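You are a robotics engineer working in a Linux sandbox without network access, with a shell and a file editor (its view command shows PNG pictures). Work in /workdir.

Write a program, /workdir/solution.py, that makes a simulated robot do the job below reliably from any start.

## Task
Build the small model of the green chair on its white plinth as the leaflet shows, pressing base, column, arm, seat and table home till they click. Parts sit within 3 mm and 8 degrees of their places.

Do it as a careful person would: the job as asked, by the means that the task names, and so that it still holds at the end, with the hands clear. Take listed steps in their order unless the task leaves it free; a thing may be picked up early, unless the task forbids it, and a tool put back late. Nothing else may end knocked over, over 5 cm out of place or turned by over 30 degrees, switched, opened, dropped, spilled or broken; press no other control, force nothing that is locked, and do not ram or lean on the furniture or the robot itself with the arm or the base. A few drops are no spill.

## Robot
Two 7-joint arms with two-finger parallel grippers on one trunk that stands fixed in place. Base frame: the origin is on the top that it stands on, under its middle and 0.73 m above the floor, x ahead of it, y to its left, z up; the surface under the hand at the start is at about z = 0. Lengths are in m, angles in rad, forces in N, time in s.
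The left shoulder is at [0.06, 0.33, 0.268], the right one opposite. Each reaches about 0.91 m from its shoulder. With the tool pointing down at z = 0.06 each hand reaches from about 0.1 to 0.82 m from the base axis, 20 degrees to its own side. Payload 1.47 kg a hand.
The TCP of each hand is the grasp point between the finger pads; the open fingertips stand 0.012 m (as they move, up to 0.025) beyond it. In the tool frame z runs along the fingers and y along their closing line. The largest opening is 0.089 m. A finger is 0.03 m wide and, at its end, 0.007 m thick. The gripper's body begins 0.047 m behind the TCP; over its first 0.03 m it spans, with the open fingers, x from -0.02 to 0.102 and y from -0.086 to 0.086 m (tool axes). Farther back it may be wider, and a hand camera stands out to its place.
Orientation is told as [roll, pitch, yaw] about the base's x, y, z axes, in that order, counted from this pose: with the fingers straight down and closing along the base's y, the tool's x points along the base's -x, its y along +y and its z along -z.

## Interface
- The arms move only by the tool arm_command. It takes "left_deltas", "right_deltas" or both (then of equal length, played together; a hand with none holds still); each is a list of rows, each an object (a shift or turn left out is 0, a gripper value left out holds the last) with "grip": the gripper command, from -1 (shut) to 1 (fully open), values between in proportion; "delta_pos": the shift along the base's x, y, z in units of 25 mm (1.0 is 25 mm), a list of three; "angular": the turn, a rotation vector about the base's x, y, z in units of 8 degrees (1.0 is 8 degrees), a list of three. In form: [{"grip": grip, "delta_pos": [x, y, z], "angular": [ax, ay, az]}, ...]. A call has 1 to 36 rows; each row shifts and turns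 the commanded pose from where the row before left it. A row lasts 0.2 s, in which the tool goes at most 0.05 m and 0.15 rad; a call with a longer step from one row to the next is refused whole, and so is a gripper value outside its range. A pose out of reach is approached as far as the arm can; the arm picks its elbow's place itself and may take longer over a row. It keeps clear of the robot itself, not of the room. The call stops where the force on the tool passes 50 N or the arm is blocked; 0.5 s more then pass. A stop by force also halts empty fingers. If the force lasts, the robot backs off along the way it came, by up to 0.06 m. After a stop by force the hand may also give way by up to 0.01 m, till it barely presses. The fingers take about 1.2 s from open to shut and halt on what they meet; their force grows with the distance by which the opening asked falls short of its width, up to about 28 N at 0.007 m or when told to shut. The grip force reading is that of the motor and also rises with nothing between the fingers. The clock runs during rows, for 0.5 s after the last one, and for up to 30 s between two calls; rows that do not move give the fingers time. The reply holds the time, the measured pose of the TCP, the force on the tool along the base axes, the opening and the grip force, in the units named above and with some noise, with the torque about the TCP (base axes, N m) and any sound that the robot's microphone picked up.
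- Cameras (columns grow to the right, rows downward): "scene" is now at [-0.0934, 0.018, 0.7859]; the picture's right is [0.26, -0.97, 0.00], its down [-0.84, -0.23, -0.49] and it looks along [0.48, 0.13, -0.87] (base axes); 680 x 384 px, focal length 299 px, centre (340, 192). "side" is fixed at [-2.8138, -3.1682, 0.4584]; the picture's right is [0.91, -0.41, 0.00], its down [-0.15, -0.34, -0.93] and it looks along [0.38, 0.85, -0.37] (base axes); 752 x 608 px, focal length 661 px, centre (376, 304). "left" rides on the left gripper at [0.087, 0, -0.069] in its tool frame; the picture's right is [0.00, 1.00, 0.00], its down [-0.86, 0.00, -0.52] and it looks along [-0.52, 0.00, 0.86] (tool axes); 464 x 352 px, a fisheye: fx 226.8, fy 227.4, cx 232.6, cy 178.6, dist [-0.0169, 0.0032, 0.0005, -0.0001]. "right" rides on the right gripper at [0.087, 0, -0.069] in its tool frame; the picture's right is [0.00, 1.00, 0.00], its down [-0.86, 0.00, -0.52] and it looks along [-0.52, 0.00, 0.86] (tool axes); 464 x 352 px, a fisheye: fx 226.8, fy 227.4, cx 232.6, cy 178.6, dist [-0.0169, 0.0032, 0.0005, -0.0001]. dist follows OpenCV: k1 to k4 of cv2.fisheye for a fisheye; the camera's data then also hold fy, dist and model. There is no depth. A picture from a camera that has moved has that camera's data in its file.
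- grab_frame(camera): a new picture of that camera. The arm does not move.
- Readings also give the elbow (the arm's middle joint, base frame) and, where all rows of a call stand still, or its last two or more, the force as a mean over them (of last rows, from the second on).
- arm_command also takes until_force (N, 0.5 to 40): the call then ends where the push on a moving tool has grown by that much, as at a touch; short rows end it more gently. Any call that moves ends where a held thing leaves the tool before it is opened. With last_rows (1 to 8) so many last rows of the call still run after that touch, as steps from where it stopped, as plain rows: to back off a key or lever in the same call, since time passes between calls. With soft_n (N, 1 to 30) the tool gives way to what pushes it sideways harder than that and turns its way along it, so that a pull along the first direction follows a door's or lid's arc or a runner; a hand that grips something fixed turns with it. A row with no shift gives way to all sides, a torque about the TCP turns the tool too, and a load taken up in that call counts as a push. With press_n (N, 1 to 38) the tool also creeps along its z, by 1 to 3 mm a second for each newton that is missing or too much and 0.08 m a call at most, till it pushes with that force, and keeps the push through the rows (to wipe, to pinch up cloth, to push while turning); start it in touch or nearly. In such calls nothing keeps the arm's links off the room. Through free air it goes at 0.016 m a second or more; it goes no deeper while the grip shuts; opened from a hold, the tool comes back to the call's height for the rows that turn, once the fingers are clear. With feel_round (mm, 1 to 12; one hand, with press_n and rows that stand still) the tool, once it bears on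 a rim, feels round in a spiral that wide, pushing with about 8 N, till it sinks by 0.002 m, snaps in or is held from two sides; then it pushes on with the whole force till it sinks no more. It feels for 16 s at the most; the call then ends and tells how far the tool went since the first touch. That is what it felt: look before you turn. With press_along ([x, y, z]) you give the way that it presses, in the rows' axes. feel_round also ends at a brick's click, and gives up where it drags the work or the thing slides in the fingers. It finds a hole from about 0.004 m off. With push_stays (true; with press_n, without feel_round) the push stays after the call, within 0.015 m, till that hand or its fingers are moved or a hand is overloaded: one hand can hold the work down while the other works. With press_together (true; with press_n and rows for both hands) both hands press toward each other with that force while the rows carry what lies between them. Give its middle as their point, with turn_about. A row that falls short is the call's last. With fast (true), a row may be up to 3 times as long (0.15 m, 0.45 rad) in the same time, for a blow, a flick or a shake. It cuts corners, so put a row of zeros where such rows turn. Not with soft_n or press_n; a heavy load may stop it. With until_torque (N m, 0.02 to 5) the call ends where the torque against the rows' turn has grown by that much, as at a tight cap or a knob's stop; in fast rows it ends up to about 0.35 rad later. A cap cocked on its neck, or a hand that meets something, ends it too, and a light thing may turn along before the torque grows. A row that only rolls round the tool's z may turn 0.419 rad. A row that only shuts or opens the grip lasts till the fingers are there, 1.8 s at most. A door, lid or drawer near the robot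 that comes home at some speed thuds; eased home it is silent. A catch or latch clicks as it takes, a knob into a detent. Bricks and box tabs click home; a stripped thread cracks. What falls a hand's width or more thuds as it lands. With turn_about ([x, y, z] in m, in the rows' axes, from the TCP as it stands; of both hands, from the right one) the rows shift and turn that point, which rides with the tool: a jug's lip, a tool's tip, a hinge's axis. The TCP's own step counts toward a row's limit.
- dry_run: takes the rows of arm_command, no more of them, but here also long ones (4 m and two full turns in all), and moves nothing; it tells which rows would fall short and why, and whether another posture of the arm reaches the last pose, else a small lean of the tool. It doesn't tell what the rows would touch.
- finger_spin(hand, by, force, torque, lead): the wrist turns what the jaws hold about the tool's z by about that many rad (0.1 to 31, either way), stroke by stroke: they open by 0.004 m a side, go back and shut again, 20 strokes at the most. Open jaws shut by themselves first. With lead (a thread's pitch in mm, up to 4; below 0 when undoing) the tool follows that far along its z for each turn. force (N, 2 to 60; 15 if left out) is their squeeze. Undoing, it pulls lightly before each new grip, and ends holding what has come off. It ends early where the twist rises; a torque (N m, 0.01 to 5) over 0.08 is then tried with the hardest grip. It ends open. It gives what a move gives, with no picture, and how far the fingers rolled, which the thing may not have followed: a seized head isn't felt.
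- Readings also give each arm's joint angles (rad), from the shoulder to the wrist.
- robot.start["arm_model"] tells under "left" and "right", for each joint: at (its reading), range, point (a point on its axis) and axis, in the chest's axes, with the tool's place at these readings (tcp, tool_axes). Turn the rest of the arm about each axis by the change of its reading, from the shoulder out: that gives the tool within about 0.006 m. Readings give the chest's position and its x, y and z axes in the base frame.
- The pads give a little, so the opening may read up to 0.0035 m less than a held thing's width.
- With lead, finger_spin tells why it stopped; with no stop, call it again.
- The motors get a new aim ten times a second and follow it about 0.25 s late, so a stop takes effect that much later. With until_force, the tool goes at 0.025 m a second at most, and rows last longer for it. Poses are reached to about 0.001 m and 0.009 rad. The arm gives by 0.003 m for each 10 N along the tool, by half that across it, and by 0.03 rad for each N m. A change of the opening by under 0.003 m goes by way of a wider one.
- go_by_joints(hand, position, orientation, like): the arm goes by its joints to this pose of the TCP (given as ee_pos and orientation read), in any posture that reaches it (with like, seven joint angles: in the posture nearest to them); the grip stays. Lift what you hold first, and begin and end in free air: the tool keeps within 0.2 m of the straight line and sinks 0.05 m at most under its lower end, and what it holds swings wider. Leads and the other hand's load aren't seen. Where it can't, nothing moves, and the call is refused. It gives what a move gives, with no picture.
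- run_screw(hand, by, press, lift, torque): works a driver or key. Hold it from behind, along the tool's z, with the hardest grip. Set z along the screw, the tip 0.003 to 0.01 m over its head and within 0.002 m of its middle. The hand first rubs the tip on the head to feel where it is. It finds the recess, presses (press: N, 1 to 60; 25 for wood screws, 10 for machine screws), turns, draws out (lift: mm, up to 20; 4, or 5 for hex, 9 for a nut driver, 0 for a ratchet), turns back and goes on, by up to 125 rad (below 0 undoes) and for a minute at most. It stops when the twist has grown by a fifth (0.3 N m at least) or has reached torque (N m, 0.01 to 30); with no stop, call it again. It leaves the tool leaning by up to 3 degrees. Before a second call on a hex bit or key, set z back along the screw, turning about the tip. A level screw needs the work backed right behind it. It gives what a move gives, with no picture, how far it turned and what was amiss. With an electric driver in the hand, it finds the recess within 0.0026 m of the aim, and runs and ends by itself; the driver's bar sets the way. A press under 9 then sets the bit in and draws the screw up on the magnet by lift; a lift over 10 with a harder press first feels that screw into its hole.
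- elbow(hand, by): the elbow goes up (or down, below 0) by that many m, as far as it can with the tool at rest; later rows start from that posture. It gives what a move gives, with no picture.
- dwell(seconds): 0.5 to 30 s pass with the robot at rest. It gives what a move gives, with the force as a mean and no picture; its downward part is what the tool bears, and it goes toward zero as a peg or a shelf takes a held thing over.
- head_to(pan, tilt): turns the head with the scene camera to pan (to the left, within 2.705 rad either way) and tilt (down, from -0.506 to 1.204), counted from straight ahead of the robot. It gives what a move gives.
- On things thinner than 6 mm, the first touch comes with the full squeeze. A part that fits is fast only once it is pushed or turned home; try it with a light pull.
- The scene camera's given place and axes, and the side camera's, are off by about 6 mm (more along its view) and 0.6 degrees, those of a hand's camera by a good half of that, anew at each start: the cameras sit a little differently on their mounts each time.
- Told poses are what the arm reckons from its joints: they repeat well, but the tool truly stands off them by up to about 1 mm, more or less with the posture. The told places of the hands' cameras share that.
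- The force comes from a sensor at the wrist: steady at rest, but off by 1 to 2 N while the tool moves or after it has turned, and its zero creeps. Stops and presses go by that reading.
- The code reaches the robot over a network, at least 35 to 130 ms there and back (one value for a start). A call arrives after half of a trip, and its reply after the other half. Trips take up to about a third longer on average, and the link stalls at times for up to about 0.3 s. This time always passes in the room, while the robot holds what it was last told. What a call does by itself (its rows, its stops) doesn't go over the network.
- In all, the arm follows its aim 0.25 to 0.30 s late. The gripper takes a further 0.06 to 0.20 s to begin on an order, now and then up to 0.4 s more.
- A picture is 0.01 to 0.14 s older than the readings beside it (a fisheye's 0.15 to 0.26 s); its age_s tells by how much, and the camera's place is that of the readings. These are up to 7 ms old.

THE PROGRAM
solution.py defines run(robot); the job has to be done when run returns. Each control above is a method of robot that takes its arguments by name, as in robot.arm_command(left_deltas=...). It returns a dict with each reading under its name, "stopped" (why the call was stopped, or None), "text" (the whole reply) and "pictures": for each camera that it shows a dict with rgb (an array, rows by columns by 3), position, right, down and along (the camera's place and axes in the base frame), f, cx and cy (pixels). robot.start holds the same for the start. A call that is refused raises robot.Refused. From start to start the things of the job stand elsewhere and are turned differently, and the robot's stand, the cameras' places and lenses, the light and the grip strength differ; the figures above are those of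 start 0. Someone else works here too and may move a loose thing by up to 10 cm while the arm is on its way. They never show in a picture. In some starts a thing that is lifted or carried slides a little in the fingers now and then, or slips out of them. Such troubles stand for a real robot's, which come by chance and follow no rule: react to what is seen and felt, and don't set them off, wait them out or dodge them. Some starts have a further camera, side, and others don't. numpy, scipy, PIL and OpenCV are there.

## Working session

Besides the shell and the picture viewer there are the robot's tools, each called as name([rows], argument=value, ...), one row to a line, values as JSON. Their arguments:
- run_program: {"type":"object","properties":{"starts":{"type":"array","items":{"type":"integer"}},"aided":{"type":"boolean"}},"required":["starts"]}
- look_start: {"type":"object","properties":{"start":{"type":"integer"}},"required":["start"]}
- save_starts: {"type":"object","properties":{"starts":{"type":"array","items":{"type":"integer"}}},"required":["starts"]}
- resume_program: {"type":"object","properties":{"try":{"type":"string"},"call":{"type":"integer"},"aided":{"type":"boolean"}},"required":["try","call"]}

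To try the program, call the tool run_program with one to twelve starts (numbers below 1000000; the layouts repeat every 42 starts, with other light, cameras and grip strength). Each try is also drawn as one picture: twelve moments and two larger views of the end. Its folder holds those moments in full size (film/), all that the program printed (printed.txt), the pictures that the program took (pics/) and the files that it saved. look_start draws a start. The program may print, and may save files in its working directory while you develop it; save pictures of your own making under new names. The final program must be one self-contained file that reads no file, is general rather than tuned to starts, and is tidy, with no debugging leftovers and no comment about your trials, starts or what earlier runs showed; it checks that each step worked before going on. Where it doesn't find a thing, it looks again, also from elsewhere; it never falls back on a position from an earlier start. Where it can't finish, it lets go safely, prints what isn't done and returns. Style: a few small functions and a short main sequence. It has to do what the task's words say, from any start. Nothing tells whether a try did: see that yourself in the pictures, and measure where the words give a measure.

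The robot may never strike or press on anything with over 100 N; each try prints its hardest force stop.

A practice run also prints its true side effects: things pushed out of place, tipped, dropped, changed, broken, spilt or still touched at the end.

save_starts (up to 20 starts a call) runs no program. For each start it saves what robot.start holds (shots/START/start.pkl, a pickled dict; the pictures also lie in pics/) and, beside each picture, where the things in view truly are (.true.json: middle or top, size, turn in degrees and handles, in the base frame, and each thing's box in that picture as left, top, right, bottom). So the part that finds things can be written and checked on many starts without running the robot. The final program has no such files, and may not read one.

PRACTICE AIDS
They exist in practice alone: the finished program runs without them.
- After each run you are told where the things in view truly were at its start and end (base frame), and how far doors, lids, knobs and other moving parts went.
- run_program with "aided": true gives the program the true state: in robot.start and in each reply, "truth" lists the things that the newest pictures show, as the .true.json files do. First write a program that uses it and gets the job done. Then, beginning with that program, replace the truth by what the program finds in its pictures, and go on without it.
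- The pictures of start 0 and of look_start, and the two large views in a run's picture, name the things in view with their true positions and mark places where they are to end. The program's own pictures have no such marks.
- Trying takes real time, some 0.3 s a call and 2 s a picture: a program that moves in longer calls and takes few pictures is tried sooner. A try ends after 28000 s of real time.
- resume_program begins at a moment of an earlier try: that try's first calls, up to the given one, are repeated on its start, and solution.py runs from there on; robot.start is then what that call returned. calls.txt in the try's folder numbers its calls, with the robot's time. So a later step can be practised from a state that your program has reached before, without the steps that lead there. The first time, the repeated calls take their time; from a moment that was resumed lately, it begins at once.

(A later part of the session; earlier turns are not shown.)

resume_program(try="034_start0", call=128, aided=true)

```text
start 0: the program ran to its end; ended at 768 s after 314 calls; force stops 0; side effects: none; picture: runs/035_start0/film.png
truly, at the start (base frame, m): model castor middle [0.177, 0.325, 0.011], turned -102.0 degrees; model castor middle [0.279, 0.225, 0.011], turned 33.0 degrees; model castor middle [0.163, -0.056, 0.011], turned -21.0 degrees; model castor middle [0.239, 0.105, 0.024], turned 111.0 degrees; model castor middle [0.157, 0.253, 0.011], turned -165.0 degrees; model tablet middle [0.276, -0.086, 0.03], turned -90.0 degrees; model bottle middle [0.224, 0.179, 0.035], turned -9.0 degrees; model sign middle [0.228, -0.086, 0.027], turned -90.0 degrees; model star base middle [0.439, -0.164, 0.022], turned -93.0 degrees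; model column middle [0.34, 0.443, 0.051], turned -91.0 degrees; model swing arm middle [0.128, 0.104, 0.043], turned -117.0 degrees; model seat middle [0.445, 0.361, 0.077], turned -91.0 degrees; model table middle [0.272, -0.216, 0.027], turned -90.0 degrees; leaflet middle [0.635, 0.104, 0.133], turned -90.0 degrees; model parts board middle [0.377, 0.372, 0.014], turned -91.0 degrees; castor strip middle [0.239, 0.104, 0.007], turned -90.0 degrees
truly, at the end (base frame, m): model castor middle [0.434, 0.18, 0.027], turned 33.0 degrees; model castor middle [0.279, 0.225, 0.011], turned 33.0 degrees; model castor middle [0.488, 0.104, 0.027], turned -18.0 degrees; model castor middle [0.344, 0.057, 0.027], turned 29.0 degrees; model castor middle [0.345, 0.151, 0.027], turned -135.0 degrees; model tablet middle [0.276, -0.086, 0.03], turned -90.0 degrees; model bottle middle [0.224, 0.179, 0.035], turned -9.0 degrees; model sign middle [0.31, 0.104, 0.031], turned 90.0 degrees; model star base middle [0.462, -0.219, 0.022], turned -96.0 degrees; model column middle [0.34, 0.443, 0.051], turned -91.0 degrees; model swing arm middle [0.128, 0.104, 0.043], turned -117.0 degrees; model seat middle [0.445, 0.361, 0.077], turned -91.0 degrees; model table middle [0.272, -0.216, 0.027], turned -90.0 degrees; lamp post middle [0.434, -0.401, 0.097], turned -90.0 degrees
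Stopped, as something is in the way to the castor. Not built in: castor, star base, column, swing arm, seat, table, tablet, bottle
```

```bash
cd /workdir && ls && wc -l src/*.py && cat mk.sh lg.sh && sh lg.sh 035_start0 1 100 | cut -c1-220
```

```text
dev.py
exp.py
fake.py
fitparts.py
fitseat.py
lg.sh
lib0.py
lib1.py
lib2.py
log.txt
mk.sh
mkexp.sh
off.py
pics
runs
shots
shots.pkl
solution.py
src
start0
swings.txt
tfind.py
tmp
tools_sheet.py
truth.py
vis0.py
   82 src/a_geom.py
  127 src/b_shape.py
  199 src/c_view.py
  198 src/d_arm.py
  203 src/e_parts.py
  228 src/f_find.py
  146 src/g_robot.py
  104 src/h_plan.py
  127 src/i_look.py
  164 src/j_job.py
 1578 total
# usage: sh mk.sh [UNTIL] [RUN STEP]
( cat src/*.py; echo; echo "UNTIL=${1:-99}"; if [ -n "$2" ]; then echo "RESUME=('$2',$3)"; else echo "RESUME=None"; fi; cat dev.py ) > solution.py
python -c "import ast;ast.parse(open('solution.py').read())"
# usage: sh lg.sh RUN FROMSTEP [N]
sed -n "/=== STEP $2 /,\$p" runs/$1/log.txt | grep -v "  marks" | sed -E 's/^\[ *([0-9]+) c([0-9]+) p([0-9]+)\]/\1 c\2 p\3/; s/, / /g' | cut -c1-${W:-150} | head -${3:-50}
143 c0 p0 === STEP 1 castor cpu 2.304
164 c15 p3 castor 0.6567 0.8415 <[163.1 -56.5 0.7] [-4.3 -1.6 -1.1]> 0.6567 0.8306 <[162.7 -57.3 0.9] [-4.8 9.3 104.4]>
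164 c15 p3 sits? castor [-327.574 -159.321 -16.0] 0.04328
166 c15 p3 move castor True 2.274 left take 1.7 10° leave 0.5741 10° 0 <[3.8 0.0 30.7] [-179.3 -0.0 15.7]> <[490.2 103.6 16.0] [0.0 0.0 -60.0]>
175 c22 p4 pregrasp 0.8147 [-0.4 0.3 -0.1] t0/0
179 c25 p4 width 0.0169 0.0167
189 c31 p5 in hand 0.2432 0.4513 <[-1.8 -0.3 1.2] [-0.2 0.7 0.0]>
189 c31 p5    vs truth [-0.5 1.2 0.0] t0/0 parent [-0.244 0.143 0.392]
195 c33 p5 lowered [0.499 1.169 4.259] [-0.4 0.2 0.1]
207 c34 p5 pressed 2 {'feel_round': 4} [-3.001 1.669 1.359] [0.8 -0.2 1.0] stopped in row 8 (left hand): it sank and bears again or is held from two s
224 c48 p8 check 0.3983 [0.5 0.7 -1.1] t0/0
224 c48 p8 sits? castor [-1.743 1.057 -0.998] 0.07048
224 c48 p8 === STEP 2 castor cpu 7.115
240 c60 p11 castor 0.6496 0.8732 <[184.7 323.2 3.6] [8.1 -53.5 -32.6]> 0.6496 0.8606 <[180.4 325.5 0.7] [9.3 -16.7 -11.7]>
240 c60 p11 sits? castor [-257.218 144.548 -16.0] 0.004537
245 c60 p11 move castor True 1.278 right take 0.299 30° leave 0.4591 30° 0 <[5.1 0.0 33.8] [-173.9 -0.0 46.6]> <[435.0 179.8 16.0] [0.0 -0.0 135.0]>
256 c67 p12 pregrasp 0.7762 [0.8 -0.7 -0.1] t0/0
260 c70 p12 width 0.0169 0.0167
262 c72 p12 refused right [1.223 1.042 -0.005 0.922 0.501 1.398 1.077] [1.155 0.844 -0.066 1.23 -0.466 1.28 -1.065]
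264 c74 p12 refused right [1.215 1.011 -0.023 0.972 0.344 1.381 0.723] [1.155 0.844 -0.066 1.23 -0.466 1.28 -1.065]
275 c85 p15 in hand 0.5817 0.6176 <[-0.1 -0.2 0.4] [-0.1 1.6 0.0]>
275 c85 p15    vs truth [0.4 -0.1 0.3] t1/0 parent [0.139 0.4 0.13]
279 c87 p15 lowered [-0.695 0.23 0.784] [0.1 -0.2 0.6]
294 c100 p18 check 0.4345 [0.1 0.1 -0.5] t0/0
294 c100 p18 sits? castor [-0.917 0.364 -0.391] 0.9502
294 c100 p18 === STEP 3 castor cpu 16.2
315 c116 p21 castor 0.5418 0.7644 <[156.9 252.4 0.5] [-2.2 3.4 -0.9]> 0.526 0.7724 <[157.2 252.0 0.4] [-3.0 5.3 108.1]>
315 c116 p21 sits? castor [-188.366 102.135 -16.0] 0.01567
319 c116 p21 move castor True 1.557 right take 0.5765 30° leave 0.7808 30° 0.0022 <[12.0 0.0 29.8] [-173.9 -0.0 46.6]> <[345.5 150.8 16.0] [0.0 -0.0 3
330 c123 p22 pregrasp 0.7586 [0.2 -0.1 -0.1] t0/0
334 c126 p22 width 0.0169 0.0167
339 c130 p23 in hand 0.4329 0.5951 <[-0.6 -0.2 0.7] [-0.1 -0.4 0.0]>
339 c130 p23    vs truth [-0.4 -1.4 0.1] t0/0 parent [0.351 -0.035 -0.116]
343 c132 p23 lowered [-0.314 0.605 4.409] [-0.4 -0.8 0.3]
354 c142 p26 check 0.4761 [-0.1 0.4 -0.5] t0/0
354 c142 p26 sits? castor [-0.65 0.594 -0.313] 0.02887
354 c142 p26 === STEP 4 castor cpu 23.9
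373 c159 p29 castor 0.5951 0.7703 <[281.2 225.0 0.2] [14.9 -1.7 -152.2]> 0.6204 0.7328 <[279.4 224.9 0.3] [0.9 0.4 -0.4]>
373 c159 p29 sits? castor [-65.897 168.087 -16.0] 0.07074
373 c159 p29 move castor True 1.121 right take 0.2844 10° leave 0.8371 10° 0 <[3.8 0.0 30.7] [-179.3 -0.0 15.7]> <[345.4 56.7 16.0] [0.0 -0.0 120.0]>
381 c166 p30 pregrasp 0.8195 [0.5 -0.2 -0.1] t0/0
385 c168 p30 met at <[-0.2 -1.1 -2.1] [0.1 -0.1 -0.3]>
385 c169 p30 FAILED something is in the way to the castor
403 c184 p33 castor 0.664 0.6491 <[240.7 105.9 11.9] [6.5 -5.1 -8.8]> 0.6602 0.6437 <[241.5 105.9 12.1] [-9.9 -13.8 130.2]>
403 c184 p33 sits? castor [-112.058 47.063 11.366] 129
426 c184 p33 move castor False 5.698 right take 0.6845 19° leave 0.5698 20° 0.002 <[20.7 0.0 1.5] [-103.2 -0.0 147.4]> <[551.0 -255.2 7.7] [12.8 -89.2
444 c191 p34 pregrasp 0.6685 [2.7 0.2 -3.5] t129/4
447 c194 p34 width 0.0169 0.0167
466 c207 p37 in hand 0.5134 0.6605 <[-1.0 -0.1 -0.4] [-0.0 1.1 -0.0]>
466 c207 p37    vs truth [-3.6 -0.5 -1.5] t88/42 parent [0.044 -0.012 -0.204]
469 c209 p37 lowered [-0.488 -0.626 3.835] [-0.2 -0.2 0.8]
486 c224 p40 castor 0.6575 0.7722 <[521.0 -255.6 7.1] [-30.5 73.9 -57.2]> 0.6653 0.7559 <[529.4 -262.5 16.0] [-47.1 -153.9 -50.5]>
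486 c224 p40 sits? castor [183.667 -313.99 -16.0] 0.1159
488 c224 p40 move castor True 1.282 right take 0.4446 10° leave 0.8371 10° 0 <[3.8 0.0 30.7] [-179.3 -0.0 15.7]> <[345.4 56.7 16.0] [0.0 -0.0 120.0]>
494 c229 p41 pregrasp 0.7048 [0.1 -0.3 -0.1] t0/0
497 c232 p41 width 0.0166 0.0167
514 c244 p44 in hand 0.5766 0.5805 <[-1.2 -0.2 -0.4] [0.1 -1.2 -0.0]>
514 c244 p44    vs truth [0.8 -1.2 -0.4] t1/1 parent [0.094 0.566 0.184]
518 c246 p44 lowered [-0.327 -0.047 2.368] [-0.1 -0.1 0.2]
529 c256 p47 check 0.442 [1.0 0.0 -1.4] t0/0
529 c256 p47 sits? castor [-0.436 0.339 -1.3] 0.05254
529 c256 p47 === STEP 5 castor cpu 59.84
548 c272 p50 castor 0.6365 0.7754 <[279.7 224.3 0.6] [-4.4 0.8 161.8]> 0.646 0.7647 <[279.7 223.9 0.6] [-4.1 -3.0 1.0]>
548 c272 p50 sits? castor [-155.647 196.919 -16.0] 0.03176
548 c272 p50 move castor True 0.683 right take 0.2884 10° leave 0.3149 10° 0 <[3.8 0.0 30.7] [-179.3 -0.0 15.7]> <[434.9 27.6 16.0] [0.0 -0.0 60.0]>
556 c279 p51 pregrasp 0.8228 [0.2 -0.5 -0.1] t0/0
558 c281 p51 met at <[-0.9 -1.1 -2.3] [0.2 -0.3 -0.0]>
559 c282 p51 FAILED something is in the way to the castor
575 c301 p54 castor 0.586 0.7204 <[279.6 217.6 14.2] [-90.2 -100.6 -47.8]> 0.5905 0.6839 <[277.0 216.7 11.2] [-80.8 69.9 36.1]>
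575 c301 p54 sits? castor [-155.765 197.214 -16.0] 0.1779
576 c301 p54 move castor True 1.046 right take 0.3091 10° leave 0.4213 10° 0 <[3.8 0.0 30.7] [-0.0 -170.0 -0.0]> <[434.9 27.6 16.0] [0.0 -0.0 60.0]>
583 c308 p55 pregrasp 0.8167 [0.1 -0.2 -0.1] t0/0
585 c310 p55 met at <[0.4 0.8 -2.5] [-0.2 -0.1 0.0]>
585 c311 p55 FAILED something is in the way to the castor
588 c314 p55 END cpu 65.13
```

```bash
cd /workdir && cat src/a_geom.py src/b_shape.py src/c_view.py
```

```text
import collections
import functools
import itertools

import cv2
import numpy as np
from scipy import ndimage
from scipy.optimize import least_squares
from scipy.spatial import ConvexHull, cKDTree
from scipy.spatial.distance import cdist
from scipy.spatial.transform import Rotation

MM = 1e-3
DEG = np.pi / 180
X, Y, Z = np.eye(3)
HANDS = ("left", "right")
OTHER = {"left": "right", "right": "left"}
WIDE = 0.089  # the largest opening
SPARE = 0.01  # how much wider than a part the fingers open
ROUND = 24  # so many turns stand for any turn of a round part
RANDOM = np.random.default_rng(0)


class Failed(Exception):
    """A step did not work out."""


# ---------------------------------------------------------------- poses (4 x 4 matrices)

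def shift(*xyz):
    pose = np.eye(4)
    pose[:3, 3] = np.ravel(xyz)
    return pose


def turn(vector):
    pose = np.eye(4)
    pose[:3, :3] = cv2.Rodrigues(np.asarray(vector, float))[0]
    return pose


def inv(pose):
    return np.linalg.inv(pose)


def apply(pose, points):
    return points @ np.swapaxes(pose[..., :3, :3], -1, -2) + pose[..., None, :3, 3]


def norm(vectors):
    return np.sqrt(dot(vectors, vectors))


def unit(vectors):
    return vectors / (norm(vectors)[..., None] + 1e-12)


def dot(a, b):
    return np.einsum("...i,...i", a, b)


def distance(pose, other):
    return norm((pose - other)[:3, 3])


def rotvec(pose):
    return Rotation.from_matrix(pose[..., :3, :3]).as_rotvec()


def tool_pose(place, along, closing):
    """Tool at a place, with its fingers along one direction and closing along another."""
    pose = shift(place)
    z = unit(np.asarray(along, float))
    y = unit(closing - z * dot(z, np.asarray(closing, float)))
    pose[:3, :3] = np.column_stack([np.cross(y, z), y, z])
    return pose


def pointing_down(place, yaw, pitch=0.0):
    return shift(place) @ turn(Z * yaw) @ turn(Y * (np.pi + pitch))


# ---------------------------------------------------------------- shapes

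def box(x, y, z):
    return np.array(list(itertools.product(x, y, z)), float)


def lathe(profile, at=(0, 0), sides=16):
    """Solid of revolution about a vertical axis, from (radius, height) pairs."""
    angles = np.arange(sides) * 2 * np.pi / sides
    return np.array([(at[0] + r * np.cos(a), at[1] + r * np.sin(a), z) for r, z in profile for a in angles])


def post(radius, bottom, top, at=(0, 0)):
    return lathe([(radius, bottom), (radius, top)], at)


def rod(start, end, radius):
    frame = tool_pose(start, np.subtract(end, start), np.array([0.3, 0.9, 0.1]))
    return apply(frame, lathe([(radius, 0), (radius, norm(np.subtract(end, start)))], sides=12))


def thinned(points, spacing):
    return points[np.unique(np.round(points / spacing).astype(np.int64) @ [1, 1 << 20, 1 << 40], True)[1]]


def surface_points(hull, spacing):
    points = []
    for corners in hull.points[hull.simplices]:
        n = int(np.ceil(norm(corners - np.roll(corners, 1, 0)).max() / spacing * 1.4))
        u, v = np.triu_indices(n + 1)
        points.append(np.column_stack([u, v - u, n - v]) / n @ corners)
    return np.concatenate(points)


def edge_points(hull, spacing):
    """Rows of (point, edge direction, normal of one face, normal of the other face)."""
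    rows = []
    for face, neighbours in enumerate(hull.neighbors):
        for other in neighbours[neighbours > face]:
            n1, n2 = hull.equations[[face, other], :3]
            a, b = hull.points[list(set(hull.simplices[face]) & set(hull.simplices[other]))]
            n = max(1, round(norm(b - a) / spacing)) if n1 @ n2 < 0.99999 else 0
            rows += [(a + (b - a) * (k + 0.5) / n, b - a, n1, n2) for k in range(n)]
    return np.array(rows)


class Shape:
    """A rigid body of convex pieces (corner lists in mm). `plain` pieces lack the body's colour."""

    def __init__(self, pieces, plain=(), spacing=2.5):
        self.hulls = [ConvexHull(np.asarray(piece) * MM) for piece in [*pieces, *plain]]
        self.coloured, self.spacing = len(pieces), spacing * MM
        self.corners = np.concatenate([hull.points for hull in self.hulls])
        self.middle = (self.corners.min(0) + self.corners.max(0)) / 2
        self.radius = norm(self.corners - self.middle).max()
        self.faces = [np.unique(hull.equations.round(6), axis=0) for hull in self.hulls]
        self.planes, self.starts = np.concatenate(self.faces), np.cumsum([0] + [len(planes) for planes in self.faces[:-1]])

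    def points(self):
        faces = [surface_points(hull, self.spacing) for hull in self.hulls]
        return thinned(np.concatenate([self.corners] + faces), self.spacing)

    def tree(self):
        return cKDTree(self.points)

    def edges(self):
        return np.concatenate([edge_points(hull, self.spacing) for hull in self.hulls[:self.coloured]])

    def distance(self, points):
        """Lower bound of the distance of each point; negative inside."""
        flat = points.reshape(-1, 3).T
        heights = [(planes[:, :3] @ flat + planes[:, 3:]).max(0) for planes in self.faces]
        return np.min(heights, 0).reshape(points.shape[:-1])

    def depth(self, eye, rays, pose=np.eye(4)):
        """Distance along each ray to its first hit; infinite for a miss."""
        eye, rays, depth = (eye - pose[:3, 3]) @ pose[:3, :3], rays @ pose[:3, :3], np.full(len(rays), np.inf)
        near = rays @ (self.middle - eye) > np.emath.sqrt(norm(self.middle - eye) ** 2 - self.radius ** 2).real
        near |= norm(self.middle - eye) < self.radius
        if not near.any():
            return depth
        slope = (self.planes[:, :3] @ rays[near].T + 1e-12).astype(np.float32)
        cross = -(self.planes[:, :3] @ eye + self.planes[:, 3]).astype(np.float32)[:, None] / slope
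        enter = np.maximum.reduceat(np.where(slope < 0, cross, -np.inf), self.starts)
        leave = np.minimum.reduceat(np.where(slope > 0, cross, np.inf), self.starts)
        depth[near] = np.where((enter < leave) & (enter > 0), enter, np.inf).min(0)
        return depth

    def outline(self, eye, pixel):
        """Points of the outline seen from an eye, and the outward direction at each."""
        point, edge, n1, n2 = self.edges.transpose(1, 0, 2)
        rim = dot(point - eye, n1) * dot(point - eye, n2) < 0
        point, out = point[rim], unit(np.cross(edge[rim], point[rim] - eye))
        out *= np.sign(dot(out, (n1 + n2)[rim]))[:, None]
        for step in (0.4, 2.5):
            free = np.isinf(self.depth(eye, unit(point - eye) + out * pixel * step))
            point, out = point[free], out[free]
        return point, out


def fingertip(opening):
    """How far the fingertips stand beyond the TCP."""
    return np.interp(opening, [0, 0.03, 0.06, 0.089], [0.0245, 0.0245, 0.0205, 0.012])


@functools.cache
def gripper_shape(opening_mm):
    half, tip = opening_mm / 2, fingertip(opening_mm * MM) / MM
    knuckle = np.interp(opening_mm, [0, 30, 89], [-36, -44, -62])
    finger = [box((-16, 16), (half, half + 7), (tip - 12, tip)),
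              box((-16, 16), (half, half + 13), (tip - 42, tip - 11)),
              np.r_[box((-13, 13), (half, half + 13), (tip - 42, -60)),
                    box((-9, 9), [min(half + 50, 87)], (knuckle, knuckle - 15))]]
    body = [box((-33, 33), (-51, 51), (-110, -45)), lathe([(44, -160), (48, -100)], sides=8),
            box((-62, -30), (-20, 20), (-124, -78)),
            [(x, y, z) for x, z in [(71, -77), (88, -64), (101, -64), (112, -85), (92, -100), (35, -128), (35, -108)]
             for y in (-18, 18)]]
    return Shape(finger + [piece * [1, -1, 1] for piece in finger] + body, spacing=8)


def gripper(opening):
    return gripper_shape(round(opening / MM))


# ---------------------------------------------------------------- pictures

CAMERA = tool_pose((0.0866, 0, -0.069), (-0.5175, 0, 0.8557), (-0.8557, 0, -0.5175))
PIXEL = 1 / 227


def looking(eye, target, roll=0.0):
    """The tool's pose that shows a target to its camera, a little to the side away from the fingers."""
    return tool_pose(eye, target - eye, Z) @ turn(Z * roll) @ turn(X * -0.12) @ inv(CAMERA)


def ramp(values, zero, one):
    return np.clip((values - zero) / (one - zero), 0, 1)


def tones(rgb):
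    """How well colours (white balanced, the bench's brightness being 1) match each named tone."""
    light = np.log(rgb + 0.06)
    red, blue, light = light[..., 0] - light[..., 1], light[..., 2] - light[..., 1], light[..., 1]
    warmth = red - blue
    match = {"green": ramp(-blue - 1.9 * np.maximum(red, -0.05), 0.15, 0.45),
             "red": ramp(red - 0.5 * abs(blue), 0.15, 0.4), "blue": ramp(warmth + np.maximum(red, 0) * 3, -0.08, -0.28)}
    rest = 1 - np.maximum.reduce(list(match.values()))
    match["dark"] = rest * ramp(light + 3 * np.maximum(warmth, 0.05), 0.75, -0.15)
    match["white"] = rest * ramp(warmth, 0.26, 0.12) * ramp(light, -0.3, 0.2)
    match["wood"] = (rest - match["dark"]) * ramp(warmth, 0.14, 0.28)
    match["grey"] = rest - match["wood"]
    match["oak"] = rest * ramp(warmth + 0.1 * light, 0.32, 0.52)
    return match


def sample(image, pixels):
    flat = np.resize(pixels.astype(np.float32), (pixels.size // 2000 + 1, 1000, 2))
    values = cv2.remap(image, flat, None, cv2.INTER_LINEAR).reshape((-1,) + image.shape[2:])
    return values[:pixels.size // 2].reshape(pixels.shape[:-1] + image.shape[2:])


class Camera:
    """How a hand's camera sits on its mount, and its colour cast. The open, dark grey pads give a first measure."""

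    def __init__(self, picture):
        self.mount, self.white = np.eye(4), np.full(3, np.median(picture["rgb"]), np.float32)
        view = View(picture, self)
        view.told = CAMERA
        pad = box((-15.4, 13.5), (44.9, 53), (-26, 11.5))
        pads = Thing("pads", Shape([pad, pad * [1, -1, 1]]), "dark")
        error = fit(pads, np.eye(4), [view], reaches=(16, 12, 7, 4, 2, 2), doubt=(0.01, 1e-5))
        self.mount = inv(CAMERA) @ inv(error) @ CAMERA
        faces = box(np.arange(-8, 8), (-45, 45), np.arange(-18, 4)) * MM
        self.white = sample(picture["rgb"], view.project(faces)).mean(0) * [2.3, 2.35, 2.3]

    def balanced(self, rgb):
        """A picture without colour cast, in which the bench's brightness is 1."""
        rgb = cv2.GaussianBlur((rgb / self.white).astype(np.float32), (0, 0), 0.6)
        wood = (abs(rgb[..., 0] / (rgb[..., 2] + 0.01) - 1.7) < 0.4) & (rgb[..., 1] > 0.2)
        return rgb / np.percentile(rgb[wood, 1], 60) if wood.mean() > 0.05 else rgb


class View:
    """A picture of a hand's fisheye camera. `clear` marks where it shows nothing of the robot; `free` is how far."""

    def __init__(self, picture, camera):
        self.camera, self.told = camera, tool_pose(picture["position"], picture["along"], picture["down"])
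        self.focal, self.centre = np.array([picture["f"], picture["fy"]]), np.array([picture["cx"], picture["cy"]])
        self.bend = [*picture["dist"][::-1], 1]
        self.grey, self.rgb = cv2.cvtColor(picture["rgb"], cv2.COLOR_RGB2GRAY), camera.balanced(picture["rgb"])
        self.clear = cv2.circle(np.zeros(self.grey.shape, np.float32), self.centre.astype(int), 226, 1, -1)
        self.free = 9 * self.clear

    @property
    def pose(self):
        return self.told @ self.camera.mount

    @property
    def eye(self):
        return self.pose[:3, 3]

    def project(self, points):
        local = apply(inv(self.pose), points)
        radius = np.hypot(local[..., 0], local[..., 1]) + 1e-12
        angle = np.arctan2(radius, local[..., 2])
        scale = angle * np.polyval(self.bend, np.minimum(angle, 1.5) ** 2) / radius
        return local[..., :2] * scale[..., None] * self.focal + self.centre

    def shows(self, points):
        return sample(self.clear, self.project(np.atleast_2d(points))).mean()

    def rays(self, pixels):
        """Directions in the camera's own frame."""
        flat = (pixels - self.centre) / self.focal
        angle = norm(flat)
        for _ in range(4):
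            angle = norm(flat) / np.polyval(self.bend, angle ** 2)
        return np.concatenate([unit(flat) * np.sin(angle)[..., None], np.cos(angle)[..., None]], -1)

    def pixel_rays(self):
        """Directions in the base frame through every other pixel."""
        return self.rays(np.mgrid[:self.grey.shape[1]:2, :self.grey.shape[0]:2].T + 0.5) @ self.pose[:3, :3].T

    def mask_robot(self, grippers, spheres):
        rays, centres = self.pixel_rays(), spheres[:, :3] - self.eye
        rims = np.sqrt(np.maximum(dot(centres, centres) - spheres[:, 3] ** 2, 0)).astype(np.float32)
        free = np.where(rays @ centres.T > rims, rims, 9).min(-1)
        for shape, pose in grippers:
            free *= np.isinf(shape.depth(self.eye, rays.reshape(-1, 3), pose)).reshape(free.shape)
        self.free = self.clear * cv2.erode(free.repeat(2, 0).repeat(2, 1), np.ones((3, 3)), borderValue=0)
        self.clear = (self.free == 9).astype(np.float32)


def matched_corners(views):
    """Rows of (view, other view) and the two rays of each feature that is seen in both."""
    sift, found, pairs, rays = cv2.SIFT_create(contrastThreshold=0.015, enable_precise_upscale=True), [], [], []
    for view in views:
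        keys, codes = sift.detectAndCompute(view.grey, cv2.erode(view.clear.astype(np.uint8), np.ones((9, 9))))
        found.append((view.rays(np.array([key.pt for key in keys])), np.sqrt(codes / codes.sum(1, keepdims=True))))
    for (i, (rays1, codes1)), (j, (rays2, codes2)) in itertools.combinations(enumerate(found), 2):
        unlike = np.sqrt(np.maximum(1 - codes1 @ codes2.T, 0))
        best, (first, second) = unlike.argmin(1), np.sort(unlike)[:, :2].T
        sure = (first < 0.75 * second) & (unlike.argmin(0)[best] == np.arange(len(best)))
        if norm(views[i].eye - views[j].eye) > 0.02:
            pairs += [(i, j)] * sure.sum()
            rays += zip(rays1[sure], rays2[best[sure]])
    return np.array(pairs), np.array(rays)


def calibrate(camera, views):
    """Find how a camera sits on its mount: rays to one feature from two places have to meet."""
    views = [view for view in views if view.camera is camera]
    told, (pairs, rays) = np.array([view.told for view in views]), matched_corners(views)

    def misses(error):
        poses = (told @ shift(error[:3] * MM) @ turn(error[3:] * PIXEL))[pairs]
        a, b = (poses[..., :3, :3] @ rays[..., None])[..., 0].transpose(1, 0, 2)
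        base = poses[:, 0, :3, 3] - poses[:, 1, :3, 3]
        miss = dot(np.cross(base, a), b) / np.hypot(norm(np.cross(base, a)), norm(np.cross(base, b)))
        return np.r_[miss / PIXEL, error * 0.03]

    error = np.zeros(6)
    for scale in (3, 1, 0.3):
        error = least_squares(misses, error, loss="cauchy", f_scale=scale).x
    camera.mount = shift(error[:3] * MM) @ turn(error[3:] * PIXEL)


# ---------------------------------------------------------------- fitting outlines

FREE, LEVEL = (0.02, 0.5), (0.01, 0.01, 1e-6, 1e-6, 1e-6, 0.02)


def outline_errors(thing, pose, view, reach, others):
    """Points of a thing's outline, their outward directions, how far out the picture's edge lies, and how clearly."""
    points, out = thing.shape.outline(apply(inv(pose), view.eye[None])[0], PIXEL)
    points, out = apply(pose, points), out @ pose[:3, :3].T
    pixels, ranges = view.project(points), norm(points - view.eye)
    across = view.project(points + out * PIXEL * ranges[:, None]) - pixels
    shown = sample(view.free, pixels[:, None] + across[:, None] * [[-2], [2]]).min(1, initial=9) > ranges
    for other in others:
        shown &= other.shape.depth(view.eye, unit(points - view.eye), other.pose) > ranges - 0.004
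    steps = np.arange(-reach - 2, reach + 2.1, 0.5)
    colours = sample(view.rgb, pixels[shown, None] + across[shown, None] * steps[:, None])
    tone, inner = tones(colours)[thing.tone], np.arange(3, len(steps) - 3)
    contrast = norm(colours[:, inner + 1] - colours[:, inner - 1])
    fall = np.maximum(tone[:, inner - 3] - tone[:, inner + 3], 0)
    strength = np.minimum(contrast / (norm(colours[:, inner]) + 0.3) * 8, 1.5) * (fall + 0.15 * tone[:, inner - 3])
    before, peak, after = contrast[:, :-2], contrast[:, 1:-1], contrast[:, 2:]
    strength = strength[:, 1:-1] * (peak >= before) * (peak > after)
    offset = steps[4:-4] + 0.25 * (after - before) / np.maximum(2 * peak - before - after, 1e-6)
    best = np.arange(len(tone)), (strength / (1 + (steps[4:-4] / reach) ** 2)).argmax(1)
    return points[shown], out[shown], np.clip(offset[best], -reach, reach), ramp(strength[best], 0.03, 0.35)


def fit(thing, pose, views, others=(), reaches=(7, 5, 3, 2, 2), doubt=FREE, axes=np.eye(3)):
    """Move a pose till the outline lies on the edges in the pictures. `doubt` (m, rad) is how far it may be off.

    Each picture's own place is taken to be a little off too, most of all along its line of sight.
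    """
    moved, axes = np.zeros(6), np.kron(np.eye(2), axes)
    for reach in reaches:
        middle, stiffness = thing.middle(pose), axes / np.repeat(doubt, 6 // len(doubt)) ** 2 @ axes.T
        pull = -stiffness @ moved
        for view in views:
            points, out, errors, clarity = outline_errors(thing, pose, view, reach, others)
            rates = np.c_[out, np.cross(points - middle, out)] / (PIXEL * norm(points - view.eye))[:, None]
            weights = clarity / (1 + (errors / (0.4 * reach)) ** 2)
            own, sight = rates.T * weights @ rates, unit(middle - view.eye)
            play = np.linalg.inv(np.eye(3) * (0.5 * MM) ** 2 + np.outer(sight, sight) * (6 * MM) ** 2)
            share = np.eye(6) - own[:, :3] @ np.linalg.solve(own[:3, :3] + play, np.eye(3, 6))
            stiffness, pull = stiffness + share @ own, pull + share @ (rates.T * weights @ errors)
        step = np.linalg.solve(stiffness, pull)
        pose, moved = shift(middle + step[:3]) @ turn(step[3:]) @ shift(-middle) @ pose, moved + step
    return pose


def agreement(thing, pose, views, others=()):
    """The share of the outline that lies on edges in the pictures."""
    found = [outline_errors(thing, pose, view, 2, others)[2:] for view in views]
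    errors, clarity = np.concatenate(found, axis=1)
    return (clarity * ramp(abs(errors), 2, 0.7)).sum() / (len(errors) + 5)
```

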